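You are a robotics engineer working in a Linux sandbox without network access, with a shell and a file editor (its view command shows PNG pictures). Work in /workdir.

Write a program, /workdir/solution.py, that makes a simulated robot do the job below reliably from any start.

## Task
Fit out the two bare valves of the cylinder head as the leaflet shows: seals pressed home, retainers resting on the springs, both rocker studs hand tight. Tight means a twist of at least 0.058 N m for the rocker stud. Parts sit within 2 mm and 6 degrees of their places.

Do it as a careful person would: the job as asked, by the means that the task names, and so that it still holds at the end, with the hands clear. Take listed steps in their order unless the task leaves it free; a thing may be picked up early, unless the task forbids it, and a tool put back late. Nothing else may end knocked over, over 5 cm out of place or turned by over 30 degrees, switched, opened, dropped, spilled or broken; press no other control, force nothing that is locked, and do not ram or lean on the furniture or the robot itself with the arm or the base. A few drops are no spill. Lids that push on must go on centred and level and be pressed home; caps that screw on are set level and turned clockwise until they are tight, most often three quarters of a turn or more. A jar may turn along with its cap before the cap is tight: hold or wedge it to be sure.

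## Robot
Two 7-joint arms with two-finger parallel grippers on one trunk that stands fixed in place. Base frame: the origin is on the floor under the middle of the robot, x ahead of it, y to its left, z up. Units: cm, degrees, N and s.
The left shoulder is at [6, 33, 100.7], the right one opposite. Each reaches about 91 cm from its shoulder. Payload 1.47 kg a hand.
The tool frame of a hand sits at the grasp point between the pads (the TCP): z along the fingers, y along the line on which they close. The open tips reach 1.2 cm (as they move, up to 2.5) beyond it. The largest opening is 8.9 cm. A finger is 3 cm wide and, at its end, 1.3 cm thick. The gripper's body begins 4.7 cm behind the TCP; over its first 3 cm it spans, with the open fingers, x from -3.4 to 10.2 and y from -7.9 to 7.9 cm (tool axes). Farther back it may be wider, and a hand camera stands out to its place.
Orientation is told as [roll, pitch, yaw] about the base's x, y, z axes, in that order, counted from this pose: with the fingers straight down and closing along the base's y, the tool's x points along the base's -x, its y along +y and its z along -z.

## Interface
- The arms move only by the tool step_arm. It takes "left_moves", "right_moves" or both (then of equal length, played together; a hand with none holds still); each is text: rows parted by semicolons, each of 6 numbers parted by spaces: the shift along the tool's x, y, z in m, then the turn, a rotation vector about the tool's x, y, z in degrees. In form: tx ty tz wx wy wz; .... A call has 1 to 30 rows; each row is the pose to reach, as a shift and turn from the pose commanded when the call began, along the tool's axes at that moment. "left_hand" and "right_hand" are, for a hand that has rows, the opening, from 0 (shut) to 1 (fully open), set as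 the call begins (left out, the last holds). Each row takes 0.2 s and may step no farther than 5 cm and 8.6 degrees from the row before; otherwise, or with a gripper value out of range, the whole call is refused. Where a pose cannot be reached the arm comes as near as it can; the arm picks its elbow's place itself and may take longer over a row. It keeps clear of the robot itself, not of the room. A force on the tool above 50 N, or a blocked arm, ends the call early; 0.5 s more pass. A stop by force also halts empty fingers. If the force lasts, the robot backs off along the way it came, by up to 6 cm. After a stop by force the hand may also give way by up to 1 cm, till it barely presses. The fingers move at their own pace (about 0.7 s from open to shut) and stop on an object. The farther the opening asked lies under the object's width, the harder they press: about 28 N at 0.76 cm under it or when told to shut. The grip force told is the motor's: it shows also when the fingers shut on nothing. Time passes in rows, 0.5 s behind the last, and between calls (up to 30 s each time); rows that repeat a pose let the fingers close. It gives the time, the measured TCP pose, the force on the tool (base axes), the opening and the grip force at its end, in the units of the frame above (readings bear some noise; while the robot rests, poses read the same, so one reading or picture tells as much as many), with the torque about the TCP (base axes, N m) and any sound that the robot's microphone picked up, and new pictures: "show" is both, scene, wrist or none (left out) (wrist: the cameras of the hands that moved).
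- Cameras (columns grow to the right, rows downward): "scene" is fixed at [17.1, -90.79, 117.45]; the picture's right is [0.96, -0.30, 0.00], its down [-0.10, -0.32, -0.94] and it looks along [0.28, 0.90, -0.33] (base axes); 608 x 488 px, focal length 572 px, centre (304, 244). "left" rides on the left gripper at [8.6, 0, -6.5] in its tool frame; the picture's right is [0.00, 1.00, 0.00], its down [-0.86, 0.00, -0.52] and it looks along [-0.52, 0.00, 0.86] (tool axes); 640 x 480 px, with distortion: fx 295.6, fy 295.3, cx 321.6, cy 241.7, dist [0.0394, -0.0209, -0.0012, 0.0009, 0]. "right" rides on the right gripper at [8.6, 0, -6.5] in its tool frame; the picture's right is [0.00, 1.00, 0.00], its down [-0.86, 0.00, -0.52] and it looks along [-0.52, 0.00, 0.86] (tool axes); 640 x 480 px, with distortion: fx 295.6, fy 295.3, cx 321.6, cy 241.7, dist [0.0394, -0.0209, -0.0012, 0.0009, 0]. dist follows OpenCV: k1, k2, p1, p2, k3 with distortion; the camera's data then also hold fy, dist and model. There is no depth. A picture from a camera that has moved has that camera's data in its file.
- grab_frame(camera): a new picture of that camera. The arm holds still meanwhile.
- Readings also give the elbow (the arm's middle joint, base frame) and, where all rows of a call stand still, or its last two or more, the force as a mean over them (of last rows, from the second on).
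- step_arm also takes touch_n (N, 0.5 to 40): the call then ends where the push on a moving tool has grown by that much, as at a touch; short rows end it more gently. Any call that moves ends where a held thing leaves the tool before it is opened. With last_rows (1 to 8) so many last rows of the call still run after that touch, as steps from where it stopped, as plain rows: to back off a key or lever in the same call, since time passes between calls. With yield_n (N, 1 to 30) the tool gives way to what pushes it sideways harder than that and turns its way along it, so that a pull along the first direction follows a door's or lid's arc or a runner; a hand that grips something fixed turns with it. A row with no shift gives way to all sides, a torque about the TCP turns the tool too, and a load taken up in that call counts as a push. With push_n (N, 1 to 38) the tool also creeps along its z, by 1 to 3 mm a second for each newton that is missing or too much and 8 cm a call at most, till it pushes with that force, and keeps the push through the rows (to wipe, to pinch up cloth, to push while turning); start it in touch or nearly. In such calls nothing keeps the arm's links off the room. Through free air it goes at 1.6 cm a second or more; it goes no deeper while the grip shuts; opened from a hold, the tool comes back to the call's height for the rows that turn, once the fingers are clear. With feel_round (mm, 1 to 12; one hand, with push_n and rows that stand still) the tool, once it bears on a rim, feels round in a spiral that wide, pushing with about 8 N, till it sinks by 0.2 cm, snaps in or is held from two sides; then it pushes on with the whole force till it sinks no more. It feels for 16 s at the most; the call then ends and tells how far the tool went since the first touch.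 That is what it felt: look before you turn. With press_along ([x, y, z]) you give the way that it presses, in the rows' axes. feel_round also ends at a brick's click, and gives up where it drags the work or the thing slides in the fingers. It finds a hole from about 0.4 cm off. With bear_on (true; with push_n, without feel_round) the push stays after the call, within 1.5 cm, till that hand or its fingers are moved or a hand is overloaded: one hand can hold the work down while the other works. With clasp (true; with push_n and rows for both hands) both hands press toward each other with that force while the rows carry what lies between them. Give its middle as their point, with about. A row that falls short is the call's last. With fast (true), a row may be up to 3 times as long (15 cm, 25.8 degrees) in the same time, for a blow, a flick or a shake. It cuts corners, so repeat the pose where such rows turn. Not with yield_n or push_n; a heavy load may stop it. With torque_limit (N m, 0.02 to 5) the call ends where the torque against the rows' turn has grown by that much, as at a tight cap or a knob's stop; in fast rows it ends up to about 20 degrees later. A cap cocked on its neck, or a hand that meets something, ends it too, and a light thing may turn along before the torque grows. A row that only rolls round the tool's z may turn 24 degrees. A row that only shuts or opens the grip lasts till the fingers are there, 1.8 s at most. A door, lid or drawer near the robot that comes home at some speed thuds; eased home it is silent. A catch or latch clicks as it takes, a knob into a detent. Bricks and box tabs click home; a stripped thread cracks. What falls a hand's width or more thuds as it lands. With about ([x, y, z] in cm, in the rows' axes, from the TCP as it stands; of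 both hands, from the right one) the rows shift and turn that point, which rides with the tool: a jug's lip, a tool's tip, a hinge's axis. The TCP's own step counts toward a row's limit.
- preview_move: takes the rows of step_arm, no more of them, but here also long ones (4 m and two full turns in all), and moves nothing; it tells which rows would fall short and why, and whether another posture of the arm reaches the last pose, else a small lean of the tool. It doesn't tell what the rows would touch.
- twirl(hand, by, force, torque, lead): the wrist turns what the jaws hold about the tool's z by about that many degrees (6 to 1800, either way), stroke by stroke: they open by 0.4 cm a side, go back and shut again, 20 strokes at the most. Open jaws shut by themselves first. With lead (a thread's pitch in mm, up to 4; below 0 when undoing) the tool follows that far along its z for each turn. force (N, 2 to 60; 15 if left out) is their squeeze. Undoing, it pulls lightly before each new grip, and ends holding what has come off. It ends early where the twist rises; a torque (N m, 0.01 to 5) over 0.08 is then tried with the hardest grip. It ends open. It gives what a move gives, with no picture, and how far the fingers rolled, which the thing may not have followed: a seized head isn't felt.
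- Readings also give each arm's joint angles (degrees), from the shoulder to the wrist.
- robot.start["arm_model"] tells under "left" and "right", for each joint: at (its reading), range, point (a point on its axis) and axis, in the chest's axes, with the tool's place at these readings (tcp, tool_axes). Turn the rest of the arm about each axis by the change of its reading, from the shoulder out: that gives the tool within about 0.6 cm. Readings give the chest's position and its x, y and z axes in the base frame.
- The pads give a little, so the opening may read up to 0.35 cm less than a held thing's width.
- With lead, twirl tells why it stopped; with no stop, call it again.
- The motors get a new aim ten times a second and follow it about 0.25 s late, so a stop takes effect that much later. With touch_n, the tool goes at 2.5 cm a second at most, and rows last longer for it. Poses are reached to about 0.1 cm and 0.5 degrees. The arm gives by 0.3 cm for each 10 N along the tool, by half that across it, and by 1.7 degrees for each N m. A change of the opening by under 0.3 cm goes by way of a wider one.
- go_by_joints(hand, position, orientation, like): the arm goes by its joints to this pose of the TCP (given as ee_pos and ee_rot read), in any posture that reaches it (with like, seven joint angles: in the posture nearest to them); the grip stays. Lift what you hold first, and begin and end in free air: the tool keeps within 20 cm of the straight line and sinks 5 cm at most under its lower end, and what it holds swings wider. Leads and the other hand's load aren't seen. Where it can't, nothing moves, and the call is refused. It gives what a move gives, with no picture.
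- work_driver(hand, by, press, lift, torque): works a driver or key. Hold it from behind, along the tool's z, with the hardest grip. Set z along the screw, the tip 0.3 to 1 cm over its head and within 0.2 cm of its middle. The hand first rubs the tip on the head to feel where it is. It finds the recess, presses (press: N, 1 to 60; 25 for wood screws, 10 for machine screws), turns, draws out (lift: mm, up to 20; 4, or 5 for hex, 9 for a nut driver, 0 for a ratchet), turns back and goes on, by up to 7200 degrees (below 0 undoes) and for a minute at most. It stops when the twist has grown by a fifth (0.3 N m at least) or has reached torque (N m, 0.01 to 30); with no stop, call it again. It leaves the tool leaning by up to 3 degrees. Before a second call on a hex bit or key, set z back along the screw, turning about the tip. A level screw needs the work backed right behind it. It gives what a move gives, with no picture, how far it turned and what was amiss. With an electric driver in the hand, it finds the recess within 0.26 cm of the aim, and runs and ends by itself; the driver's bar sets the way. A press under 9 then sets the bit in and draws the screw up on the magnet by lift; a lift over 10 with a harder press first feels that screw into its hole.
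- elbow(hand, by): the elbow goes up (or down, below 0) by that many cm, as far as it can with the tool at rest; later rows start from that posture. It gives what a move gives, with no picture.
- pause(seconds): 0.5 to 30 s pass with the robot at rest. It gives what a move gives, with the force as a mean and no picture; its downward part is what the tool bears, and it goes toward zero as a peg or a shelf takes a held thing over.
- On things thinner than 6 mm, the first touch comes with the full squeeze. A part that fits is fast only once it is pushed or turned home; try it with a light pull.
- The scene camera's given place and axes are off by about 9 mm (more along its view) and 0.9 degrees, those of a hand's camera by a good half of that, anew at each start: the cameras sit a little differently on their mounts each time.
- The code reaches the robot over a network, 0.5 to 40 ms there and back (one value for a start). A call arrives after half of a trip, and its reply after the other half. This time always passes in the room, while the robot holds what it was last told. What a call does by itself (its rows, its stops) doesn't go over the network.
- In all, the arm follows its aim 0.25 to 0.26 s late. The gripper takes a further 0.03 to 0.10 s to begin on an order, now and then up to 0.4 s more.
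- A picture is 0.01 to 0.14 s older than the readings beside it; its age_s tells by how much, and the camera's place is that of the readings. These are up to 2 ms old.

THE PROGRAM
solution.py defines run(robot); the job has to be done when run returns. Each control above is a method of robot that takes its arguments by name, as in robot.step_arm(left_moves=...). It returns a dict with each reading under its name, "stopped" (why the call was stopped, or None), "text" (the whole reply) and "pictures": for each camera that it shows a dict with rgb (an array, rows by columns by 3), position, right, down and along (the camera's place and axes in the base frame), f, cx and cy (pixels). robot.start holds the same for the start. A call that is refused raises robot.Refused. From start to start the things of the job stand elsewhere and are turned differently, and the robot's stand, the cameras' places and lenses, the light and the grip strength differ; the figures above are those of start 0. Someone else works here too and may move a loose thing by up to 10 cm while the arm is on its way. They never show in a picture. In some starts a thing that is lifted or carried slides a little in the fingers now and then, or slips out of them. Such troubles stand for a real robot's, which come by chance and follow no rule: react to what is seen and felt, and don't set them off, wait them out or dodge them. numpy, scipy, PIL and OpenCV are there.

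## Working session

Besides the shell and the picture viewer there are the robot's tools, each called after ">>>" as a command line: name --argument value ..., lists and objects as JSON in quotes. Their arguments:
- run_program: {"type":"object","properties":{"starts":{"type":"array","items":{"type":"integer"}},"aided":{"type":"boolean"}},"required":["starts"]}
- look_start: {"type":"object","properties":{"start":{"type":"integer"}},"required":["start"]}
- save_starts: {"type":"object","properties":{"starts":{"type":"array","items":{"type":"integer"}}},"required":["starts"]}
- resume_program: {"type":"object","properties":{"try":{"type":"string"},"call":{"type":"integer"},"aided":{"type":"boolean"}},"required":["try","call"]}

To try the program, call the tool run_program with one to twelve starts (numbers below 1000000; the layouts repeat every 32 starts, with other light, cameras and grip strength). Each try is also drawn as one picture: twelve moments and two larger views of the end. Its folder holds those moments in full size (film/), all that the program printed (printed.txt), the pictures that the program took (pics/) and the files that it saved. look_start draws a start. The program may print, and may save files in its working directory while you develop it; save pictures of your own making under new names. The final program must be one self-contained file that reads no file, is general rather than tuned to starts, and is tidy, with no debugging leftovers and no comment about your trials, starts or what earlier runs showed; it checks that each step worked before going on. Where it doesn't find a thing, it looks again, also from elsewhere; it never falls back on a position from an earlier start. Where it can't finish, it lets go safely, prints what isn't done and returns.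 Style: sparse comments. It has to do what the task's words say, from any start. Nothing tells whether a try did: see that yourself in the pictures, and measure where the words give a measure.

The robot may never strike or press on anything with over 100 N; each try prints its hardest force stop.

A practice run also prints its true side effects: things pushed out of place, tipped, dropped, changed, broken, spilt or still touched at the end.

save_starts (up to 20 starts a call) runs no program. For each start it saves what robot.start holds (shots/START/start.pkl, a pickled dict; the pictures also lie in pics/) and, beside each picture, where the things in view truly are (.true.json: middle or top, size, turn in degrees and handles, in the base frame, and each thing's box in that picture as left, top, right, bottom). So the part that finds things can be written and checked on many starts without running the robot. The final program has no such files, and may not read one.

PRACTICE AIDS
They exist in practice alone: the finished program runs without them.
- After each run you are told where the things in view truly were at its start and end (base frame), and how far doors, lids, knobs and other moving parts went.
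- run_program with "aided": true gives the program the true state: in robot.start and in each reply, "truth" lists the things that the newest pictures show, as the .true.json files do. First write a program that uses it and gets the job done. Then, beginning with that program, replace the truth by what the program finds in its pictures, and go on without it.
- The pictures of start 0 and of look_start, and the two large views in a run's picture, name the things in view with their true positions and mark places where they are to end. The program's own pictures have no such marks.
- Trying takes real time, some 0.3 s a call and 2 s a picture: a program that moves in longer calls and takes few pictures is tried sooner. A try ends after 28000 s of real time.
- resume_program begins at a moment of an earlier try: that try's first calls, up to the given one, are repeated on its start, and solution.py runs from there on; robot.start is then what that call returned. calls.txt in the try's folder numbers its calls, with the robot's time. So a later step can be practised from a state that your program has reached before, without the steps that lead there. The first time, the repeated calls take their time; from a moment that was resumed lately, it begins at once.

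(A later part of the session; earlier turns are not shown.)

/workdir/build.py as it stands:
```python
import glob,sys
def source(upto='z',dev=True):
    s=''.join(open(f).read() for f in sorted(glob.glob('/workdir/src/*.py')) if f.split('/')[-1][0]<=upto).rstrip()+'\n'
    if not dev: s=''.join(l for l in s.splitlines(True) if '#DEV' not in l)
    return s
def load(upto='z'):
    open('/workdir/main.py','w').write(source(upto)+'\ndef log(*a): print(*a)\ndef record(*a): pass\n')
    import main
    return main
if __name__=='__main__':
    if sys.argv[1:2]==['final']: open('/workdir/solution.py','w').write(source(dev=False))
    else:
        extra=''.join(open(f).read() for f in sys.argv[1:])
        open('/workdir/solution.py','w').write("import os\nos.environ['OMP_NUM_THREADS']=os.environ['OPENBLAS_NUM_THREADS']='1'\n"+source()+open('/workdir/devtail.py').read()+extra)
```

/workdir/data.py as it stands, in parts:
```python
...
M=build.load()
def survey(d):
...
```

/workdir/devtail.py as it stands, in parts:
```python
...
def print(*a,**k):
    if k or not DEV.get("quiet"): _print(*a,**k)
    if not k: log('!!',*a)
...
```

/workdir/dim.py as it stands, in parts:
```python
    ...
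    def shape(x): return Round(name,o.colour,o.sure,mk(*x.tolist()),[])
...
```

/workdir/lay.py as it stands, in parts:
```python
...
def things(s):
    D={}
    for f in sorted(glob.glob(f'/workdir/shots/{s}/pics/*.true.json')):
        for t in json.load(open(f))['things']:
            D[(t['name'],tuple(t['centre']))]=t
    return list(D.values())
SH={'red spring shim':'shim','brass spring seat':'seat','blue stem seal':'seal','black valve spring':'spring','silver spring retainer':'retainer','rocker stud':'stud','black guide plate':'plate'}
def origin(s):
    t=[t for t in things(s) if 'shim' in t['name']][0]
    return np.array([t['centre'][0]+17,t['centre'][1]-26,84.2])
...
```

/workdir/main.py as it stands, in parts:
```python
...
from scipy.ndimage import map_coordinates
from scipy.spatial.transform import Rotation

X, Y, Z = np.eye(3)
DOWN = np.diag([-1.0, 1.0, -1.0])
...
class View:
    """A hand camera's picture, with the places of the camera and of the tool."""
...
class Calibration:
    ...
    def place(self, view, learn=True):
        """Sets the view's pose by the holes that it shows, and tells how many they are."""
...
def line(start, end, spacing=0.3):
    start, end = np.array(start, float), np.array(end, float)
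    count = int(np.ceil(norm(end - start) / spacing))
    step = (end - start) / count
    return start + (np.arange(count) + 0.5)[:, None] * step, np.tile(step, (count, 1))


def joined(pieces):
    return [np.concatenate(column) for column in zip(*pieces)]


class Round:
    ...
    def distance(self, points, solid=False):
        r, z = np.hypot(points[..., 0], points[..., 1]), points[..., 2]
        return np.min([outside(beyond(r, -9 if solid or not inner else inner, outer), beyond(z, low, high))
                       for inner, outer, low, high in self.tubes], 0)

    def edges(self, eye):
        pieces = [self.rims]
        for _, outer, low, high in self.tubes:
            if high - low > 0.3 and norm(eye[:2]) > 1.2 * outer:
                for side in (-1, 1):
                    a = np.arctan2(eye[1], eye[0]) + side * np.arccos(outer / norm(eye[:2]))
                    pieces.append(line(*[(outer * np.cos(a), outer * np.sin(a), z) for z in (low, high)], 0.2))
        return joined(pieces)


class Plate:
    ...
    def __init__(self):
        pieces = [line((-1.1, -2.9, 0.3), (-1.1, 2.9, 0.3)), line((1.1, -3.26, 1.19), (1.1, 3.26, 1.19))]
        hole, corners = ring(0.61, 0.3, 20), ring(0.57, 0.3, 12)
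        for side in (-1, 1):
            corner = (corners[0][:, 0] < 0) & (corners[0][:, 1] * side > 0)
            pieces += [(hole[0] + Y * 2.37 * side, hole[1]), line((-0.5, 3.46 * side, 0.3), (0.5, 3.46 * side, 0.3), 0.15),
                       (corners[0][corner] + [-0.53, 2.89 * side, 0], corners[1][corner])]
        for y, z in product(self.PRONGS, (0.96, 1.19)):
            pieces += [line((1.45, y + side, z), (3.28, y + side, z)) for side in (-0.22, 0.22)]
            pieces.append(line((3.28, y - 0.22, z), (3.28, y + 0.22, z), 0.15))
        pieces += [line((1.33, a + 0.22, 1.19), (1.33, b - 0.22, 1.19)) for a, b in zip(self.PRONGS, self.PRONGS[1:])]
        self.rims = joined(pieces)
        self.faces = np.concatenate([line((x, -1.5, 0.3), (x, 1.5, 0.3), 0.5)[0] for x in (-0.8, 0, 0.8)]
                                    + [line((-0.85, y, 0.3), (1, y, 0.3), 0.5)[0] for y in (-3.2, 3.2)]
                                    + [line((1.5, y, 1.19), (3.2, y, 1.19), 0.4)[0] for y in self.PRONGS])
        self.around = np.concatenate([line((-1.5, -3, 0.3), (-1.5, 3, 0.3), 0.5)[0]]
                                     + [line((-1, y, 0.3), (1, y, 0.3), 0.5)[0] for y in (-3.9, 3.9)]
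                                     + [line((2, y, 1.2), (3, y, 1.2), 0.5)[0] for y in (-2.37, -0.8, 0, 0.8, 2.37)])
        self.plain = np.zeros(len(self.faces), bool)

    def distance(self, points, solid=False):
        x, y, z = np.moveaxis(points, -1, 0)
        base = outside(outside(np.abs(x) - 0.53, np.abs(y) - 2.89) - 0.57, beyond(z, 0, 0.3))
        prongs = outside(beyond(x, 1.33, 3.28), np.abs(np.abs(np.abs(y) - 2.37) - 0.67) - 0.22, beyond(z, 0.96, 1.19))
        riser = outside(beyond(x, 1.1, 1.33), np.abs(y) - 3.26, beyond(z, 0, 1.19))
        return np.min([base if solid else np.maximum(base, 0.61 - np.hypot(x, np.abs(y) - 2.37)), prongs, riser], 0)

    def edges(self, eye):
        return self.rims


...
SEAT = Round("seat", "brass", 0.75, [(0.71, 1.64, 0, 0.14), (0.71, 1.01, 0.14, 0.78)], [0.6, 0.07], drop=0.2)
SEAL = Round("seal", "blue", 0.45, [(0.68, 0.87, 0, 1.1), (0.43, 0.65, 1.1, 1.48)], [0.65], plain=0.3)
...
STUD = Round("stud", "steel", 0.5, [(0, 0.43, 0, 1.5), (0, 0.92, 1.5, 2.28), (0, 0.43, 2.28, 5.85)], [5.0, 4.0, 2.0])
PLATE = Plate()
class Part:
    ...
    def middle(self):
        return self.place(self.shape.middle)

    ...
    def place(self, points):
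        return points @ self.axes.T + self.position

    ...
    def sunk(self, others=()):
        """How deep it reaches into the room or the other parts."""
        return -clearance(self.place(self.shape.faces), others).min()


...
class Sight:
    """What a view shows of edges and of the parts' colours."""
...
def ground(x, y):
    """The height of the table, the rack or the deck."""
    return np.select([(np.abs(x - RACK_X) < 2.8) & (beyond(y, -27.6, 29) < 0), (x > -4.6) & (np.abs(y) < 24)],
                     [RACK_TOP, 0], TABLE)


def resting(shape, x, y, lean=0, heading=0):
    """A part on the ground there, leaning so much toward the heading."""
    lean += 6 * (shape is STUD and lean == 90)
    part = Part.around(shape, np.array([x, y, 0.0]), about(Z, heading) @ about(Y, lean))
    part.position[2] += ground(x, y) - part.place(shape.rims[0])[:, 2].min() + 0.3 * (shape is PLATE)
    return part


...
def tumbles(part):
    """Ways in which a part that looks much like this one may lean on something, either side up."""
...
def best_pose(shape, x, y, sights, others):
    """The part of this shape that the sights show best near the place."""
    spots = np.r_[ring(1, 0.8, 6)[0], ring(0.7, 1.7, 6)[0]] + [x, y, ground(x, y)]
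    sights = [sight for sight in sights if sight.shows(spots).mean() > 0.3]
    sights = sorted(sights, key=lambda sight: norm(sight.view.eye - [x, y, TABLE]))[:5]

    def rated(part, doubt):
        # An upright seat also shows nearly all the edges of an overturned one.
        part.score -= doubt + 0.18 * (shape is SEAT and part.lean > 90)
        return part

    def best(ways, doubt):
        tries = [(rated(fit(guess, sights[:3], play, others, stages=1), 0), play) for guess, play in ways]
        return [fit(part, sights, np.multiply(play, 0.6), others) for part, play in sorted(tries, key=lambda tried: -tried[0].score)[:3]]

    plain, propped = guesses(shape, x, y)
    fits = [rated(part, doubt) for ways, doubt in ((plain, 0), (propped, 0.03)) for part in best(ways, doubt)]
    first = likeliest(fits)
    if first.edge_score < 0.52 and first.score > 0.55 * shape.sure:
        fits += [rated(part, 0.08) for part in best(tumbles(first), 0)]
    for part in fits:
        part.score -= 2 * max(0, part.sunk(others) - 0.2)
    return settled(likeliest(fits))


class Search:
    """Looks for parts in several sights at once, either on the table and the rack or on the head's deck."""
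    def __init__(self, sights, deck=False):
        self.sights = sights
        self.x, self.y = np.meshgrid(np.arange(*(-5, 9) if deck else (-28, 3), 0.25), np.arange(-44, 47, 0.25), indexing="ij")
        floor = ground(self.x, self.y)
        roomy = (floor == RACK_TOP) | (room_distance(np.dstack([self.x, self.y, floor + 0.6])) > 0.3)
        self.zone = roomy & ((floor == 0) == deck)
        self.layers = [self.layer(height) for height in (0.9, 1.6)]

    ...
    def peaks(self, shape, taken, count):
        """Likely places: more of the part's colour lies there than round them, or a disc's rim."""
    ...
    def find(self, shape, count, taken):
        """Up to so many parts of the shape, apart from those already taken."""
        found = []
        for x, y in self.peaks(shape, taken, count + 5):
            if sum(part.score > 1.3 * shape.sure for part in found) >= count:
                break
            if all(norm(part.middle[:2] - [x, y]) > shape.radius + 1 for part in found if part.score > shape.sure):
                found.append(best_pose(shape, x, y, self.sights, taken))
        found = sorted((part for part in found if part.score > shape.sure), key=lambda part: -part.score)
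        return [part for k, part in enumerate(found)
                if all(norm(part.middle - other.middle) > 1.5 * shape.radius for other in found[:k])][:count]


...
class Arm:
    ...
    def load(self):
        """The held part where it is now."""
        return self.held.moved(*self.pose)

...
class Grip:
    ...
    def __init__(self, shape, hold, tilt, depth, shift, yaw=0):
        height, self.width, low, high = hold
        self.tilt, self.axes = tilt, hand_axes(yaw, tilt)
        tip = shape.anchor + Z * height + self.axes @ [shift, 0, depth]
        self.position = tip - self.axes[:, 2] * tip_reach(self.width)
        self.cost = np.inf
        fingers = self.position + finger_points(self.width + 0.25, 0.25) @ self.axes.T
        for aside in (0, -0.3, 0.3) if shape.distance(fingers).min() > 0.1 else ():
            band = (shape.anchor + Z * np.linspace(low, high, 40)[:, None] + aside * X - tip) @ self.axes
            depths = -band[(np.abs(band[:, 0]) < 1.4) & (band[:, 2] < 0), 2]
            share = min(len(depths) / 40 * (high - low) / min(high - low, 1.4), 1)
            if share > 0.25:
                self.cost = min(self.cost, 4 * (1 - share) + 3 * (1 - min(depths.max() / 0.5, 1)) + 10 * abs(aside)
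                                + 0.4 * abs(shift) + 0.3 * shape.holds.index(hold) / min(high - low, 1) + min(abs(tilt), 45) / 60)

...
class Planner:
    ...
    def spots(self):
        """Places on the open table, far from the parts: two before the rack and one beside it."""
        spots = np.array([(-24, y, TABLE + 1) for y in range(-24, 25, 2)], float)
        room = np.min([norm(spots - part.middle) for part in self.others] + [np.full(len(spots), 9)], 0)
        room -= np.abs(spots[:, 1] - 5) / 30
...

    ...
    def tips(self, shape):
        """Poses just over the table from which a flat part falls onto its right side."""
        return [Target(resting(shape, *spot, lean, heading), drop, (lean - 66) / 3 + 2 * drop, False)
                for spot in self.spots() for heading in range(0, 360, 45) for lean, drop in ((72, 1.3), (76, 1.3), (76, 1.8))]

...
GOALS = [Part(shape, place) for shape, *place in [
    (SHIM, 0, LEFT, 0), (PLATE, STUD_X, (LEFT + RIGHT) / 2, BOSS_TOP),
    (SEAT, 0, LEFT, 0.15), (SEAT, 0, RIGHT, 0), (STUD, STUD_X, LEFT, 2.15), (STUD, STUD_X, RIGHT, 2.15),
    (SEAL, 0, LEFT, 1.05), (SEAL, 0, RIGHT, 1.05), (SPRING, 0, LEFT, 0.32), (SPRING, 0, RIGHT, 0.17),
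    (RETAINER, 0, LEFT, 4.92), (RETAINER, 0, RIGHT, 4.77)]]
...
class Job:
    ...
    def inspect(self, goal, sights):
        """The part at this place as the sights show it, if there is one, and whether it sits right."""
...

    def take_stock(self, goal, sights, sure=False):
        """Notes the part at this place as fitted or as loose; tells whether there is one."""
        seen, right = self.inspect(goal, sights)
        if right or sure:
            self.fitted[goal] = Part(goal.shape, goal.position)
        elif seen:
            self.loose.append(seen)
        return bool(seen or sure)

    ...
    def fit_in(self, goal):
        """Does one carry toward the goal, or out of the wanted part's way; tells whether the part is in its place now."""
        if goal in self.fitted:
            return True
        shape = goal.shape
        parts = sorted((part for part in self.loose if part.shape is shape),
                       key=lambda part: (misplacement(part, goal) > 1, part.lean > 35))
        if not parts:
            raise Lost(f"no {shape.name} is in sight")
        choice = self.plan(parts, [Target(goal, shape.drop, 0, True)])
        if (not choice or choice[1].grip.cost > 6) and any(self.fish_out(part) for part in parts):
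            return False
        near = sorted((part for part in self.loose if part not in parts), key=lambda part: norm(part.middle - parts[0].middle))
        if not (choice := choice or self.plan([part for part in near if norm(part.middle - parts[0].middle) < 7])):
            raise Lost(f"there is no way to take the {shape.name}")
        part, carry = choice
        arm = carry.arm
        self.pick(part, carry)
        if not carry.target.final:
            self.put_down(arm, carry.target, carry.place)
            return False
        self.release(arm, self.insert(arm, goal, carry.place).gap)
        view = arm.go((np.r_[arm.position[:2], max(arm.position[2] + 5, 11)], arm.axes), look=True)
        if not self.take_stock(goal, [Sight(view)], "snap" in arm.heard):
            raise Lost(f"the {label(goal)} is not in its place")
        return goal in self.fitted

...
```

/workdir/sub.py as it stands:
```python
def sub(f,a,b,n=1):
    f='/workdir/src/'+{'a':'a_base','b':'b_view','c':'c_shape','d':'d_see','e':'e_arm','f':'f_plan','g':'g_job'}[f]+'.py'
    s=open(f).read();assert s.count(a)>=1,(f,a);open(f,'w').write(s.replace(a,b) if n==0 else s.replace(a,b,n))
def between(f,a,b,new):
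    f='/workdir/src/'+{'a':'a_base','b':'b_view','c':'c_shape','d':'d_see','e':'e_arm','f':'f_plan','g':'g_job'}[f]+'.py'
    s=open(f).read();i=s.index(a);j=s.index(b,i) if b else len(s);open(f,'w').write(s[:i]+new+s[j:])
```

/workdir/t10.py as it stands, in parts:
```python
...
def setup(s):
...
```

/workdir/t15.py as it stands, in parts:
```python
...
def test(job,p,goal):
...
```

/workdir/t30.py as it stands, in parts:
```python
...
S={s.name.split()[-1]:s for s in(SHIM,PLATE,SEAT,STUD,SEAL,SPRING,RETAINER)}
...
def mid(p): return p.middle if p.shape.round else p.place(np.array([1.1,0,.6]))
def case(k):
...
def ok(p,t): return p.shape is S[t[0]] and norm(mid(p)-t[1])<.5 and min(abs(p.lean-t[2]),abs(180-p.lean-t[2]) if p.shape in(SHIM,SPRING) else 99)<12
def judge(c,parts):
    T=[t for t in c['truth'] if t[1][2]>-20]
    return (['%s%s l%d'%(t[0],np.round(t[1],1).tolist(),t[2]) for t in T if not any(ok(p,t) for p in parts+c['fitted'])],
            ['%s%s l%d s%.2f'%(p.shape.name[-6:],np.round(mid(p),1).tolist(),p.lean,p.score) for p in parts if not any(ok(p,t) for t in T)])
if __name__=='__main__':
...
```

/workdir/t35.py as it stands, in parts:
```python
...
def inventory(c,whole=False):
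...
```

```bash
cd /workdir; python3 - <<'E'
from sub import *
# plate: underside
sub('c','''        self.rims = joined(pieces)
        self.faces = np.concatenate([line((x, -1.5, 0.3)''','''        self.rims = joined(pieces)
        self.under = self.rims[0] - 0.3 * Z * (self.rims[0][:, 2:] < 0.5), self.rims[1]
        self.faces = np.concatenate([line((x, -1.5, 0.3)''')
sub('c','''for y in self.PRONGS])
        self.around =''','''for y in self.PRONGS])
        self.faces = np.r_[self.faces, self.faces - np.where(self.faces[:, 2:] < 0.5, 0.3, 0.23) * Z]
        self.around =''')
sub('c','''    def edges(self, eye):
        return self.rims
''','''    def edges(self, eye):
        return self.rims if eye[2] > 0 else self.under
''')
sub('d','''part.position[2] += ground(x, y) - part.place(shape.rims[0])[:, 2].min() + 0.3 * (shape is PLATE)''',
'''part.position[2] += ground(x, y) - part.place(np.r_[shape.rims[0], shape.faces])[:, 2].min()''')
sub('d','''    if first.edge_score < 0.52 and first.score > 0.55 * shape.sure:
        fits += [rated(part, 0.08) for part in best(tumbles(first), 0)]
''','''    if first.score > 0.55 * shape.sure and (first.edge_score < 0.56 if shape is PLATE else first.score < 1.3 * shape.sure):
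        fits += [rated(part, 0.1) for part in best(tumbles(first))]
''')
sub('d','def best(ways, doubt):','def best(ways):')
sub('d','for part in best(ways, doubt)]','for part in best(ways)]')
sub('d','''        self.x, self.y = np.meshgrid(np.arange(*(-5, 9) if deck else (-28, 3), 0.25), np.arange(-44, 47, 0.25), indexing="ij")''',
'''        spans = ((-5, 9), (-4, 15)) if deck else ((-28, 3), (-44, 47))
        self.x, self.y = np.meshgrid(*[np.arange(*span, 0.25) for span in spans], indexing="ij")''')
E
sed -i "s/'%s%s l%d s%.2f'%(p.shape.name\[-6:\],np.round(mid(p),1).tolist(),p.lean,p.score)/'%s%s l%d s%.2f\/%.2f'%(p.shape.name[-6:],np.round(mid(p),1).tolist(),p.lean,p.score,p.edge_score)/" t30.py
cat > t33.py <<'E'
from t31 import *
for a in sys.argv[1:]:
    k,sh,deck=a.split(',');sh=S[sh];deck=int(deck)
    c=case(k);sights=[Sight(v) for v in c['views']];t0=time.time();s=Search(sights,deck)
    taken=[p for p in c['loose']+c['fitted'] if p.shape is not sh or p in c['fitted']]
    T=[t for t in c['truth'] if S[t[0]] is sh]
    print(k,[(np.round(t[1],1),t[2],t[3]) for t in T],'%.1fs'%(time.time()-t0))
    for n,(x,y) in enumerate(s.peaks(sh,taken,16)):
        if n>2 and not any(np.hypot(x-t[1][0],y-t[1][1])<3 for t in T): continue
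        t0=time.time();p=best_pose(sh,x,y,sights,taken);print('   ',n,x,y,np.round(mid(p),1),'l%d s%.2f e%.2f sunk%.2f %.1fs'%(p.lean,p.score,p.edge_score,p.sunk(taken),time.time()-t0))
E
python3 -c "import build;build.load()"; (NB=1 python3 t33.py 196_355,stud,0 214_355,stud,0 202_689,stud,1 199_284,stud,0 210_322,shim,0 210_688,spring,1 > o1.txt & NB=1 python3 t33.py 212_95,plate,0 214_71,plate,0 202_689,plate,0 220_65,plate,1 196_66,plate,1 212_508,plate,1 220_523,plate,1 > o2.txt; wait); cat o1.txt o2.txt
```

```text
196_355 [(array([-17.2, -13.2,  -8.8]), 96, -134.0), (array([4.6, 8. , 5.1]), 0, -177.0)] 0.8s
    0 -16.5 15.5 [-17.1  15.2  -6.7] l0 s0.23 e0.06 sunk0.10 1.8s
    1 -16.75 20.0 [-17.5  20.   -6.7] l0 s0.22 e0.04 sunk0.13 2.1s
    2 -16.75 24.75 [-17.2  24.4  -6.7] l0 s0.14 e0.02 sunk0.01 2.3s
    4 -15.25 -14.75 [-15.  -14.3  -8.7] l96 s0.21 e0.13 sunk-0.06 2.1s
    9 -18.25 -12.0 [-17.1 -13.2  -8.8] l96 s0.38 e0.33 sunk-0.04 4.1s
    13 -17.25 -13.75 [-17.1 -13.2  -8.8] l96 s0.40 e0.35 sunk-0.03 5.0s
214_355 [(array([-21.8,  17.9, -10.4]), 96, -22.0), (array([4.6, 8. , 5.1]), 0, -144.0)] 0.8s
    0 -16.5 15.5 [-16.3  15.5  -6.7] l0 s0.14 e0.06 sunk0.22 1.7s
    1 -22.0 16.75 [-21.7  17.8 -10.3] l95 s0.59 e0.33 sunk-0.05 3.7s
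    2 -21.25 19.75 [-21.3  19.8 -10.4] l95 s0.35 e0.17 sunk-0.02 4.4s
202_689 [(array([6.6, 1.6, 0.8]), 96, 173.0), (array([4.6, 8. , 5.1]), 0, -70.0)] 0.1s
    0 7.0 6.5 [8.1 6.4 1.8] l76 s0.26 e0.19 sunk0.27 4.0s
    1 -3.0 -4.0 [-2.4 -3.7  0.9] l95 s0.15 e0.08 sunk-0.05 2.1s
    2 7.0 4.0 [8.3 4.2 1.6] l94 s0.44 e0.19 sunk0.08 3.1s
    3 7.0 -0.75 [ 8.  -0.5  1.8] l80 s0.30 e0.16 sunk0.16 3.6s
    6 7.0 8.5 [8.4 8.5 1.5] l92 s0.40 e0.21 sunk0.20 3.6s
    9 7.25 1.25 [7.9 1.3 2. ] l83 s0.38 e0.16 sunk0.01 4.0s
    13 2.25 7.25 [1.5 6.5 1.8] l128 s0.14 e0.14 sunk0.22 4.8s
199_284 [(array([-12.1, -19.3, -10.4]), 96, 162.0), (array([4.6, 8. , 5.1]), 0, -18.0)] 0.8s
    0 -11.5 -18.0 [-12.  -19.3 -10.4] l95 s0.75 e0.37 sunk-0.02 2.3s
    1 -28.0 7.75 [-28.1   8.2 -10.4] l95 s0.31 e0.13 sunk-0.03 4.7s
    2 -28.0 -36.0 [-28.2 -37.  -10.4] l95 s0.35 e0.17 sunk-0.02 2.5s
    7 -12.75 -21.0 [-12.  -19.3 -10.4] l95 s0.77 e0.37 sunk-0.03 2.3s
210_322 [(array([-12.4,  23.4, -10.1]), 40, 119.0)] 1.0s
    0 -17.0 25.75 [-16.9  26.1  -9.5] l0 s0.35 e0.35 sunk0.06 1.2s
    1 -17.0 16.25 [-17.   16.6  -9.1] l15 s0.33 e0.36 sunk-0.02 1.4s
    2 -17.0 20.75 [-16.8  21.1  -9.5] l0 s0.30 e0.30 sunk0.11 1.5s
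    5 -12.25 24.0 [-12.4  23.4 -10.2] l37 s1.18 e0.64 sunk0.07 2.4s
210_688 [(array([0. , 8.1, 2.8]), 3, 5.0), (array([ 24.9, -21.7, -82.6]), 90, -106.0)] 0.1s
    0 1.5 10.25 [0.9 9.9 1.5] l90 s-1.59 e0.17 sunk1.08 1.1s
    1 7.0 5.75 [7.2 6.2 1.6] l90 s0.86 e0.38 sunk0.17 1.2s
    2 6.5 11.0 [ 5.6 11.5  4. ] l77 s-0.26 e0.19 sunk0.48 1.8s
    5 2.0 6.5 [4.5 6.3 4.1] l92 s0.37 e0.29 sunk0.19 2.5s
    10 -1.0 5.75 [-1.6  5.3  2.1] l90 s-0.12 e0.25 sunk0.38 3.3s
212_95 [(array([-11.3, -18. , -10.7]), 158, -89.0)] 0.7s
    0 -10.75 -17.75 [-11.3 -18.  -10.7] l157 s1.08 e0.65 sunk-0.07 3.1s
    1 -28.0 30.0 [-30.1  29.5 -10.6] l0 s0.30 e0.15 sunk0.00 0.6s
    2 -28.0 4.75 [-30.    6.6 -10.6] l0 s0.33 e0.15 sunk-0.01 3.8s
214_71 [(array([-12.8, -18.5,  -9.6]), 149, -144.0)] 0.8s
    0 -12.5 -19.25 [-12.8 -18.5  -9.6] l149 s0.80 e0.56 sunk-0.16 2.6s
    1 -28.0 -2.0 [-30.1  -2.4 -10.6] l0 s0.20 e0.05 sunk0.02 1.4s
    2 -15.0 -23.25 [-15.2 -22.6  -7.9] l0 s0.22 e0.12 sunk-0.70 1.0s
202_689 [(array([-12.5, -20. ,  -9.6]), 19, -163.0)] 0.6s
    0 -12.5 -19.5 [-12.5 -20.   -9.6] l18 s0.94 e0.59 sunk0.07 2.3s
    1 -17.0 -21.0 [-13.8 -20.9  -7.8] l0 s0.27 e0.05 sunk-0.07 1.1s
    2 -8.25 13.0 [ -7.   12.7 -10.5] l0 s-0.52 e0.32 sunk0.76 0.9s
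220_65 [(array([5.1, 1.2, 2.4]), 34, -90.0)] 0.1s
    0 4.5 0.25 [5.  0.2 0.6] l0 s0.38 e0.08 sunk0.05 2.2s
    1 2.25 11.0 [3.6 9.9 0.7] l0 s-0.34 e0.03 sunk0.43 1.0s
    2 8.0 3.5 [6.  2.  2.4] l23 s0.20 e0.13 sunk0.16 1.3s
196_66 [(array([8. , 4.6, 0.7]), 3, -90.0)] 0.1s
    0 7.0 1.5 [7.6 0.2 2.4] l37 s0.13 e0.08 sunk0.30 1.9s
    1 8.0 6.25 [8.  4.5 0.7] l1 s0.95 e0.63 sunk0.02 1.0s
    2 -1.5 0.75 [-0.5  1.3  0.7] l0 s0.17 e0.12 sunk-0.05 1.5s
212_508 [(array([7.5, 5.5, 1.8]), 176, 94.0)] 0.1s
    0 6.25 0.5 [6.  0.7 0.6] l1 s-0.54 e0.07 sunk0.60 1.7s
    1 6.5 10.75 [ 7.6 10.2  0.7] l0 s-0.30 e0.09 sunk0.46 1.7s
    2 -1.25 11.25 [-1.   9.4  0.6] l0 s0.17 e0.10 sunk0.14 1.9s
220_523 [(array([7.5, 1. , 1.5]), 35, -128.0)] 0.1s
    0 6.25 0.5 [7.1 1.3 2.6] l33 s-0.00 e0.20 sunk0.39 3.4s
    1 2.5 11.25 [ 1.6 11.8  0.6] l1 s-0.97 e0.10 sunk0.80 1.1s
    2 -2.25 11.0 [-2.6 11.8  0.6] l1 s-1.38 e0.14 sunk1.01 1.4s
```

```bash
cd /workdir; ls -d runs/*/ | sed 's/runs\///' | while read d; do [ -f runs/$d/surveys.pkl ] && echo -n "${d%/} "; done; echo; df -h . | tail -1; du -sh runs cases; cat lay.py | head -30; ls runs/028_*/ | head -20
```

```text
015_start10 015_start2 017_start1 017_start10 017_start7 018_start1 018_start14 018_start7 019_start18 020_start3 021_start2 021_start22 021_start4 022_start102 022_start105 022_start107 022_start109 022_start112 022_start116 022_start119 023_start116 024_start1 025_start2 026_start15 026_start33 026_start39 026_start5 027_start129 027_start138 028_start131 028_start133 028_start137 028_start146 028_start151 028_start158 029_start161 030_start193 030_start196 030_start199 030_start202 030_start210 030_start212 030_start214 030_start220 
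/dev/vda        252G  7.6G   74G  10% /
5.4G	runs
624M	cases
import json,glob,numpy as np,pickle
def things(s):
    D={}
    for f in sorted(glob.glob(f'/workdir/shots/{s}/pics/*.true.json')):
        for t in json.load(open(f))['things']:
            D[(t['name'],tuple(t['centre']))]=t
    return list(D.values())
SH={'red spring shim':'shim','brass spring seat':'seat','blue stem seal':'seal','black valve spring':'spring','silver spring retainer':'retainer','rocker stud':'stud','black guide plate':'plate'}
def origin(s):
    t=[t for t in things(s) if 'shim' in t['name']][0]
    return np.array([t['centre'][0]+17,t['centre'][1]-26,84.2])
if __name__=='__main__':
  for s in range(32):
    O=origin(s);T=things(s)
    out=[]
    for k in ['plate','seat','stud','seal','spring','retainer']:
        for t in T:
            if SH.get(t['name'])==k:
                c=np.array(t['centre'])-O*[1,1,0]
                out.append('%s(%.1f,%.1f,%.1f%s)'%(k[:4],*c,'' if t['tilt']==0 and k!='plate' else '|%d,%d'%(t['tilt'],t['yaw'])))
    print(s,O[:2],' '.join(out))
runs/028_start131/:
calls.txt
dev.txt
film.png
fits.pkl
log.pkl
printed.txt
solution.py
states.pkl
surveys.pkl

runs/028_start133/:
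calls.txt
dev.txt
film.png
fits.pkl
log.pkl
printed.txt
solution.py
states.pkl
```

```bash
cd /workdir; cat data.py | head -30; ls -d runs/0{0,1}*/ | sed 's/runs\///;s/\///' | tr '\n' ' '; echo; ls runs/008_*/ | head -12
```

```text
import pickle,glob,numpy as np,build
from lay import things,origin,SH
M=build.load()
def survey(d):
    L=pickle.load(open(d+'/log.pkl','rb'));st=L[0][2]
    V=[M.View(st,k) for k in M.SIDES]
    s=int(d.split('start')[1])%32
    cal=M.Calibration(np.r_[origin(s)+[.3,-.3,.2],0],V)
    for v in V[::-1]: cal.place(v)
    W=[]
    for n,kw,o,t in L[1:]:
        for k in o.get('pictures',{}):
            v=M.View(o,k);cal.place(v);W.append(v)
    for v in W: v.holes=cal.place(v,learn=False)
    T=[(SH[t['name']],np.array(t['centre'])-origin(s),t['tilt'],t['yaw']) for t in things(s) if t['name'] in SH]
    return cal,W,T,s
D=sorted(glob.glob('/workdir/runs/013*'))+sorted(glob.glob('/workdir/runs/012*'))
002_start1 004_start0 005_start3 006_start3 007_start3 008_start3 009_start3 010_start9 011_start1 012_start27 012_start31 013_start32 013_start37 013_start43 013_start44 013_start45 013_start47 013_start48 013_start55 013_start56 013_start58 013_start60 013_start62 014_start1 014_start2 014_start7 015_start10 015_start2 015_start7 016_start10 017_start1 017_start10 017_start7 018_start1 018_start14 018_start7 019_start1 019_start14 019_start18 
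calls.txt
film.png
log.pkl
printed.txt
solution.py
```

```bash
cd /workdir; cat > mk31.py <<'E'
import pickle,glob,os,numpy as np
from data import *
os.makedirs('cases',exist_ok=True)
def tr(s): return [(SH[t['name']],np.array(t['centre'])-origin(s),t['tilt'],t['yaw']) for t in things(s) if t['name'] in SH]
for d in D:
    cal,W,T,s=survey(d)
    pickle.dump(dict(views=[v.__dict__ for v in W],loose=[],fitted=[],truth=T,name=None),open('cases/F%s.pkl'%d.split('start')[1],'wb'))
for d in glob.glob('runs/02[2678]*')+glob.glob('runs/030*')+glob.glob('runs/019_start18')+glob.glob('runs/021*'):
    s=int(d.split('start')[1]);n,views,loose,fitted,cal=pickle.load(open(d+'/surveys.pkl','rb'))
    pickle.dump(dict(views=views,loose=[],fitted=[],truth=tr(s%32),name=None),open('cases/F%d.pkl'%s,'wb'))
E
python3 mk31.py; ls cases/F* | wc -l
cat > t36.py <<'E'
from t35 import *
K=[f[6:-4] for f in sorted(glob.glob('cases/F*.pkl'))]
a=sys.argv[1:]
K=K[int(a[0])::2] if a[0] in '01' else a
out=[]
for k in K:
    c=case(k);t0=time.time();job=inventory(c);m,w=judge(c,job.loose)
    out+=[(k,p.shape.name,p.lean,p.score,p.edge_score,p.middle) for p in job.loose if any(ok(p,t) for t in c['truth'])]
    if m or w or len(job.loose)!=12: print(k,len(job.loose),*(['MISS',*m] if m else []),*(['FALSE',*w] if w else []),'%.0fs'%(time.time()-t0),flush=True)
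pickle.dump(out,open('o%s.pkl'%a[0],'wb'))
E
cat > t37.py <<'E'
import pickle,numpy as np
o=pickle.load(open('o0.pkl','rb'))+pickle.load(open('o1.pkl','rb'))
for n in sorted({x[1] for x in o}):
    for lying in (0,1):
        r=[x for x in o if x[1]==n and (30<x[2]<150)==lying]
        if r: print(n,lying,len(r),'score',np.round(np.percentile([x[3] for x in r],[0,5,50]),2),'edge',np.round(np.percentile([x[4] for x in r],[0,5,50]),2),min(r,key=lambda x:x[4])[0])
E
(NB=1 python3 t36.py 0 > o1.txt 2>&1 & NB=1 python3 t36.py 1 > o2.txt 2>&1; wait); cat o1.txt o2.txt; python3 t37.py
```

```text
0
Traceback (most recent call last):
  File "/workdir/mk31.py", line 6, in <module>
    cal,W,T,s=survey(d)
              ~~~~~~^^^
  File "/workdir/data.py", line 6, in survey
    V=[M.View(st,k) for k in M.SIDES]
       ~~~~~~^^^^^^
TypeError: View.__init__() missing 1 required positional argument: 'reading'
ls: cannot access 'cases/F*': No such file or directory
```

```bash
cd /workdir; python3 - <<'E'
s=open('data.py').read()
s=s.replace("def survey(d):","from scipy.spatial.transform import Rotation\ndef rd(o,k): return np.array(o[k+'_ee_pos']),Rotation.from_euler('xyz',o[k+'_ee_rot'],degrees=True).as_matrix()@M.DOWN\ndef survey(d):").replace("M.View(st,k)","M.View(st,k,rd(st,k))").replace("M.View(o,k)","M.View(o,k,rd(o,k))")
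open('data.py','w').write(s)
E
python3 mk31.py; ls cases/F* | wc -l; (NB=1 python3 t36.py 0 > o1.txt 2>&1 & NB=1 python3 t36.py 1 > o2.txt 2>&1; wait); cat o1.txt o2.txt; python3 t37.py
```

```text
20
F27 12 MISS retainer[-17.0, -11.3, -8.8] l24 FALSE tainer[-17.0, -11.5, -9.1] l0 s0.42/0.37 36s
guide plate 0 20 score [0.85 0.86 0.93] edge [0.54 0.54 0.58] F43
retainer 0 39 score [0.42 0.43 0.49] edge [0.39 0.41 0.48] F27
seal 0 34 score [0.67 0.87 1.03] edge [0.44 0.47 0.55] F60
seal 1 6 score [0.86 0.88 0.93] edge [0.36 0.36 0.42] F55
seat 0 40 score [0.95 1.04 1.17] edge [0.52 0.57 0.63] F60
shim 0 20 score [1.23 1.27 1.4 ] edge [0.63 0.73 0.78] F60
spring 0 37 score [0.79 0.84 0.93] edge [0.51 0.53 0.61] F27
spring 1 3 score [0.65 0.65 0.66] edge [0.39 0.39 0.41] F37
stud 0 33 score [0.73 0.76 0.84] edge [0.33 0.38 0.43] F129
stud 1 7 score [0.66 0.67 0.7 ] edge [0.34 0.34 0.35] F119
Traceback (most recent call last):
  File "/workdir/mk31.py", line 9, in <module>
    s=int(d.split('start')[1]);n,views,loose,fitted,cal=pickle.load(open(d+'/surveys.pkl','rb'))
                                                                    ~~~~^^^^^^^^^^^^^^^^^^^^^^^
FileNotFoundError: [Errno 2] No such file or directory: 'runs/027_start152/surveys.pkl'
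```

```bash
cd /workdir; python3 - <<'E'
from sub import *
sub('d','''        part.score -= doubt + 0.18 * (shape is SEAT and part.lean > 90)
''','''        part.score -= doubt + 0.18 * (shape is SEAT and part.lean > 90)
        # Steel hardly differs from the rack in colour.
        part.score = max(part.score, 1.7 * part.edge_score - doubt) if shape is STUD else part.score
''')
sub('d','self.peaks(shape, taken, count + 5)','self.peaks(shape, taken, count + (13 if shape is STUD else 6))')
sub('d','((-28, 3), (-44, 47))','((-27.5, 3), (-44, 47))')
sub('g','''    def take_stock(self, goal, sights, sure=False):
        """Notes the part at this place as fitted or as loose; tells whether there is one."""
        seen, right = self.inspect(goal, sights)
        if right or sure:
''','''    def take_stock(self, goal, sights, placed=False):
        """Notes the part at this place as fitted or as loose; tells whether there is one. A seal has to be pressed."""
        seen, right = self.inspect(goal, sights)
        sure = placed and "snap" in self.active.heard
        if sure or right and (placed or goal.shape is not SEAL):
''')
sub('g','''[Sight(view)], "snap" in arm.heard):''','''[Sight(view)], placed=True):''')
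sub('f','''        for aside in (0, -0.3, 0.3) if shape.distance(fingers).min() > 0.1 else ():''',
'''        x, y, z = ((shape.rims[0] - tip) @ self.axes).T
        fits = shape.distance(fingers).min() > 0.1 and not ((np.abs(x) < 1.5) & (np.abs(y) > self.width / 2 + 0.1) & (z < 0)).any()
        for aside in (0, -0.3, 0.3) if fits else ():''')
sub('f','''drop, (lean - 66) / 3 + 2 * drop, False)
                for spot in self.spots() for heading in range(0, 360, 45) for lean, drop in ((72, 1.3), (76, 1.3), (76, 1.8))]''',
'''drop, (lean - 60) / 2.5 + 1.2 * drop, False)
                for spot in self.spots() for heading in range(0, 360, 45)
                for lean, drop in ((64, 2.6), (68, 1.9), (72, 1.3), (76, 1.3))]''')
E
cat t10.py; cat > t38.py <<'E'
from t15 import *
import pickle,glob
from t30 import case,S as SS,ok
import main
for f in sorted(glob.glob('cases/[0-9]*.pkl')):
    k=f[6:-4];c=pickle.load(open(f,'rb'))
    print(k,c['name'],[(np.round(t[1],1).tolist(),t[2],t[3]) for t in c['truth'] if t[0]==c['name'] and not (t[2]==0 and (abs(t[1][0]+17)<.1 or abs(t[1][0])<.1 or abs(t[1][0]-4.6)<.1))])
E
python3 t38.py | sort -k2,2 | sed 's/[][()]//g'
```

```text
import os
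os.environ['OMP_NUM_THREADS']=os.environ['OPENBLAS_NUM_THREADS']='1'
import build;build.load()
from main import *
from lay import things,origin,SH
import pickle,sys,time,types
SHP=dict(shim=SHIM,plate=PLATE,seat=SEAT,stud=STUD,seal=SEAL,spring=SPRING,retainer=RETAINER)
def parts(s):
    if os.path.exists(f'v/det{s}.pkl') and len(d:=pickle.load(open(f'v/det{s}.pkl','rb')))==12:
        return [Part(SHP[n.split()[-1]],a,b) for n,a,b in d]
    out=[]
    for t in things(s):
        if t['name'] in SH:
            sh=SHP[SH[t['name']]];c=np.array(t['centre'])-origin(s)
            if sh is PLATE: ax=about(Z,t['yaw']+90);out.append(Part(sh,c-ax@[1.1,0,.6],ax));continue
            h=0 if t['tilt']>50 and c[0]>-17 else 180 if t['tilt']>50 else 90
            if s==26 and sh is SEAL: h=20
            if sh.height<1 and t['tilt']: h=-90 if min(PEGS,key=lambda y:abs(y-c[1]))>c[1] else 90
            out.append(Part.around(sh,c+[0,0,.03],about(Z,h)@about(Y,t['tilt'])))
    return out
def desc(c):
    g=c.grip;tilt=g.tilt;tip=g.position+g.axes[:,2]*tip_reach(g.width)
    a=g.pose(c.part,c.pick.spin);b=g.pose(c.target.part,c.place.spin)
    return '%s%s b%d e%.1f/%.1f c%.1f(%.1f,%.1f,%.1f) t%d'%(c.part.shape.name[:4],c.arm.side[0].upper(),tilt,tip[2],tip[0],c.cost,g.cost,c.pick.cost,c.place.cost,angle(a[1][:,2],-Z))
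def setup(s):
    st=pickle.load(open(f'shots/{s}/start.pkl','rb'));st['arm_model']=pickle.load(open('runs/011_start1/arm_model.pkl','rb'))
    job=Job(types.SimpleNamespace(start=st));job.calibration=cal=Calibration(np.r_[origin(s),0],[a.view() for a in job.arms])
    for a in job.arms: a.calibration=cal;a.note(a.reply)
    job.loose=parts(s);job.in_reach=lambda *a:True
    return job
if __name__=='__main__':
  import main;main.log=lambda *a:None;main.describe=lambda c:''
  for s in map(int,sys.argv[1:]):
    job=setup(s);out=[];t0=time.time()
    for goal in GOALS:
        sh=goal.shape
        for k in range(5):
            t1=time.time()
            ps=sorted((p for p in job.loose if p.shape is sh),key=lambda p:p.lean>35)
            r=job.plan(ps,[Target(goal,sh.drop,0,True)])
            if not r:
                p=ps[0];out.append('NONE %s %s l%d'%(sh.name,np.round(p.middle,1),p.lean));job.loose.remove(p);break
            p,c=r
            job.loose.remove(p)
            if c.cost>5 or time.time()-t1>25 or not c.target.final or len(sys.argv)<4: out.append(desc(c)+('' if c.target.final else '->l%d'%(c.target.part.lean))+' %.0fs'%(time.time()-t1))
            if c.target.final: break
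            job.loose.append(c.target.part)
        job.fitted[goal]=Part(sh,goal.position)
        if goal is GOALS[5]:
            for g in GOALS[4:6]:
                stud=job.fitted[g]
                try:
                    arm,grip,first,span=job.stroke(stud,[Grip(STUD, STUD.holds[0], tilt, 0.9, 0) for tilt in TILTS[:9]],np.arange(360,0,-5),2.2,1.1);out.append('S%s%d/%d'%(arm.side[0],grip.tilt,span))
                    stud.position[2]-=1.1
                    arm,grip,first,span=job.stroke(stud,[Grip(STUD, STUD.holds[2], tilt, 0.28 - tilt / 43, -1.15) for tilt in range(0, 22, 3)],np.arange(194, 146, -2) + 18 * (stud.position[1] < LEFT - 1), 2.1);out.append('H%s%d/%d'%(arm.side[0],grip.tilt,span))
                except Trouble as e: out.append('TROUBLE '+str(e))
    print(s,'%.0fs'%(time.time()-t0),' | '.join(out),flush=True)
196_66 plate 8.0, 4.6, 0.7, 3, -90.0
199_79 plate 11.9, 8.6, -10.6, 0, 166.0
202_78 plate -12.5, -20.0, -9.6, 19, -163.0
212_95 plate -11.3, -18.0, -10.7, 158, -89.0
214_71 plate -12.8, -18.5, -9.6, 149, -144.0
220_65 plate 5.1, 1.2, 2.4, 34, -90.0
193_596 retainer 
196_596 retainer -22.0, -9.9, -10.7, 0, 93.0
199_411 retainer -3.4, 4.2, 1.0, 157, 20.0
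199_496 retainer -3.0, 3.8, 0.5, 180, -173.0, 0.1, 8.0, 5.3, 0, 148.0
199_521 retainer -3.1, 3.2, 0.6, 177, -171.0, 0.1, 8.0, 5.3, 0, 148.0
202_689 retainer -11.8, -9.1, -10.7, 0, 107.0
210_780 retainer -17.5, -2.9, -9.1, 4, 90.0, -9.7, -10.5, -10.7, 0, 128.0
212_746 retainer 
214_816 retainer -11.9, -3.9, -10.7, 0, 132.0, -17.4, -11.9, -9.1, 0, 87.0
214_863 retainer -17.4, -11.9, -9.1, 0, 87.0
220_682 retainer -14.3, 0.2, -9.1, 180, -157.0
193_400 seal -0.5, 10.9, 0.7, 180, -23.0, -23.7, -19.8, -10.5, 0, -54.0
199_284 seal -11.7, 18.1, -10.5, 0, -8.0, -23.3, 6.2, -10.5, 0, -81.0
199_332 seal -10.9, 16.6, -10.5, 0, -38.0
210_477 seal -13.1, 22.3, -10.5, 0, 2.0
212_508 seal -1.0, 0.3, 0.9, 90, -29.0
212_531 seal -11.8, -4.2, -10.3, 90, -147.0
214_461 seal 0.2, 8.0, 4.9, 35, 73.0, -12.7, 33.3, -10.5, 0, -112.0
220_475 seal -15.0, 11.7, -8.9, 0, 135.0, -26.5, 26.9, -10.5, 0, 52.0
220_523 seal -26.6, 13.3, -10.3, 90, -72.0
193_102 seat -13.2, 15.6, -9.9, 38, 52.0
193_150 seat -13.1, 15.4, -9.9, 36, 59.0
196_147 seat -12.5, 17.1, -10.8, 0, 81.0, -18.0, 10.2, -8.9, 10, 99.0
202_159 seat -8.9, 13.4, -10.8, 0, 95.0
210_147 seat -24.0, 11.9, -10.8, 0, 62.0, -11.5, 6.7, -10.7, 176, -68.0
210_322 seat -24.2, 12.8, -10.8, 180, -37.0
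212_205 seat -17.2, 11.0, -8.9, 11, 106.0, -7.9, 13.7, -10.8, 180, -127.0
214_156 seat -11.6, 12.5, -10.6, 167, -153.0
220_145 seat 
193_53 shim 
199_51 shim 
210_52 shim -12.4, 23.4, -10.1, 40, 119.0
212_55 shim 0.0, 7.9, 1.5, 30, 114.0
193_542 spring 
196_473 spring -53.3, 28.3, -82.6, 90, 30.0, -11.4, -8.7, -8.7, 0, -99.0
202_555 spring -26.1, -2.1, -8.7, 0, 104.0
202_630 spring -26.3, -1.8, -8.7, 0, 108.0
210_688 spring 0.0, 8.1, 2.8, 3, 5.0, 24.9, -21.7, -82.6, 90, -106.0
212_601 spring -22.3, -10.2, -8.7, 0, -144.0
212_690 spring -26.6, -14.5, -8.7, 180, 31.0
214_668 spring -21.7, 2.7, -8.7, 0, -3.0, -21.6, 2.2, -3.6, 0, -154.0
214_748 spring -35.8, 12.3, -78.1, 90, 64.0, 0.1, 8.0, 2.9, 0, -45.0
220_567 spring -16.9, -14.5, -7.1, 0, 82.0, -35.8, 14.4, -78.1, 90, -110.0
193_180 stud -24.1, 3.1, -8.3, 0, -93.0, -11.3, -23.3, -8.3, 0, 2.0
193_286 stud -20.3, 20.1, -83.4, 96, 111.0, -11.3, -23.3, -8.3, 0, 2.0
196_304 stud -21.5, -17.3, -8.3, 0, -56.0, -9.1, -29.2, -8.3, 0, -158.0
196_355 stud -17.2, -13.2, -8.8, 96, -134.0
199_207 stud -12.1, -19.3, -10.4, 96, 162.0
202_348 stud -11.5, -2.8, -8.3, 0, -18.0
210_402 stud -4.9, -30.9, -10.4, 96, -102.0
214_355 stud -21.8, 17.9, -10.4, 96, -22.0
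220_329 stud -22.6, -22.0, -8.3, 0, -68.0, -24.6, 6.6, -10.4, 96, -33.0
220_358 stud -31.6, -66.8, -83.4, 96, 5.0, -24.6, 6.6, -10.4, 96, -33.0
```

```bash
cd /workdir; cat > t39.py <<'E'
import pickle,os,sys
if sys.argv[1]=='mk':
    from t35 import *
    K='202_78 212_95 214_71 196_66 199_411 199_496 202_689 210_780 214_816 220_682 193_400 199_284 199_332 210_477 212_508 212_531 214_461 193_102 196_147 202_159 210_147 212_205 214_156 210_52 212_55 196_473 214_668 193_180 196_355 199_207 202_348 210_402 214_355'.split()[int(sys.argv[2])::2]
    for k in K:
        c=case(k);job=inventory(c);c['fitted']=list(job.fitted.values());m,w=judge(c,job.loose)
        m=[x for x in m if c['name'][-6:] in x];w=[x for x in w if c['name'][-6:] in x]
        if m or w: print(k,m,w)
        fl=lambda p:(p.shape.name,p.position,p.axes)
        pickle.dump((c['name'],[fl(p) for p in job.loose],{GOALS.index(g):fl(p) for g,p in job.fitted.items()}),open('v/inv%s.pkl'%k,'wb'))
else:
    from t15 import *
    import glob
    K=[f[5:-4] for f in sorted(glob.glob('v/inv*.pkl'))];a=sys.argv[1:]
    for k in K[int(a[0])::2] if a[0] in '01' else a:
        name,L,F=pickle.load(open('v/inv%s.pkl'%k,'rb'));P=lambda t:Part(SHP[t[0].split()[-1]],t[1],t[2])
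        job=setup(int(k.split('_')[0])%32);job.loose=[P(t) for t in L];job.fitted={GOALS[g]:P(t) for g,t in F.items()}
        goal=[g for g in GOALS if g.shape is SHP[name] and g not in job.fitted][0]
        for p in [p for p in job.loose if p.shape is goal.shape and (abs(p.middle[0]+17)>.3 or p.lean>5) and (p.middle[0]>-19 or p.lean>5)]:
            print(k,end=' ');job.loose.remove(p);test(job,p,goal);job.loose.append(p)
E
python3 -c "import build;build.load()"; (NB=1 python3 t39.py mk 0 > o1.txt 2>&1 & NB=1 python3 t39.py mk 1 > o2.txt 2>&1; wait); cat o1.txt o2.txt; (python3 t39.py 0 > o1.txt 2>&1 & sleep 2; python3 t39.py 1 > o2.txt 2>&1; wait); cat o1.txt o2.txt | sort -k2,2
```

```text
Traceback (most recent call last):
  File "/workdir/t39.py", line 6, in <module>
    c=case(k);job=inventory(c);c['fitted']=list(job.fitted.values());m,w=judge(c,job.loose)
                  ~~~~~~~~~^^^
  File "/workdir/t35.py", line 17, in inventory
    job.find_parts([Sight(v) for v in c['views']])
    ~~~~~~~~~~~~~~^^^^^^^^^^^^^^^^^^^^^^^^^^^^^^^^
  File "/workdir/main.py", line 1346, in find_parts
    table, deck, doubtful = Search(sights), None, {}
                            ~~~~~~^^^^^^^^
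  File "/workdir/main.py", line 715, in __init__
    self.layers = [self.layer(height) for height in (0.9, 1.6)]
                   ~~~~~~~~~~^^^^^^^^
  File "/workdir/main.py", line 724, in layer
    share, pixels = shown * self.zone * (20 / norm(points - sight.view.eye)) ** 2, sight.view.project(points)
                    ~~~~~~^~~~~~~~~~~
ValueError: operands could not be broadcast together with shapes (124,364) (122,364) 
Traceback (most recent call last):
  File "/workdir/t39.py", line 6, in <module>
    c=case(k);job=inventory(c);c['fitted']=list(job.fitted.values());m,w=judge(c,job.loose)
                  ~~~~~~~~~^^^
  File "/workdir/t35.py", line 17, in inventory
    job.find_parts([Sight(v) for v in c['views']])
    ~~~~~~~~~~~~~~^^^^^^^^^^^^^^^^^^^^^^^^^^^^^^^^
  File "/workdir/main.py", line 1346, in find_parts
    table, deck, doubtful = Search(sights), None, {}
                            ~~~~~~^^^^^^^^
  File "/workdir/main.py", line 715, in __init__
    self.layers = [self.layer(height) for height in (0.9, 1.6)]
                   ~~~~~~~~~~^^^^^^^^
  File "/workdir/main.py", line 724, in layer
    share, pixels = shown * self.zone * (20 / norm(points - sight.view.eye)) ** 2, sight.view.project(points)
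                    ~~~~~~^~~~~~~~~~~
ValueError: operands could not be broadcast together with shapes (124,364) (122,364) 
```

```bash
cd /workdir; sed -i 's/((-27.5, 3), (-44, 47))/((-27, 3), (-44, 47))/' src/d_see.py; python3 -c "import build;build.load()"; (NB=1 python3 t39.py mk 0 > o1.txt 2>&1 & NB=1 python3 t39.py mk 1 > o2.txt 2>&1; wait); cat o1.txt o2.txt
```

```text
199_411 ['retainer[-3.4, 4.2, 1.0] l157'] ['tainer[-3.2, 4.2, 0.5] l180 s0.50/0.28']
214_816 ['retainer[-17.4, -11.9, -9.1] l0'] ['tainer[-22.0, -19.9, -10.7] l0 s0.55/0.55']
214_461 ['seal[0.2, 8.0, 4.9] l35'] ['seal[0.2, 8.0, 5.0] l4 s0.80/0.30']
214_668 ['spring[-21.6, 2.2, -3.6] l0'] []
202_348 ['stud[4.6, 8.0, 5.1] l0'] []
196_66 ['plate[8.0, 4.6, 0.7] l3'] [' plate[6.1, 4.8, 2.8] l0 s0.39/0.25']
210_477 ['seal[-13.1, 22.3, -10.5] l0'] ['seal[-13.1, 22.2, -10.3] l89 s0.65/0.23']
```

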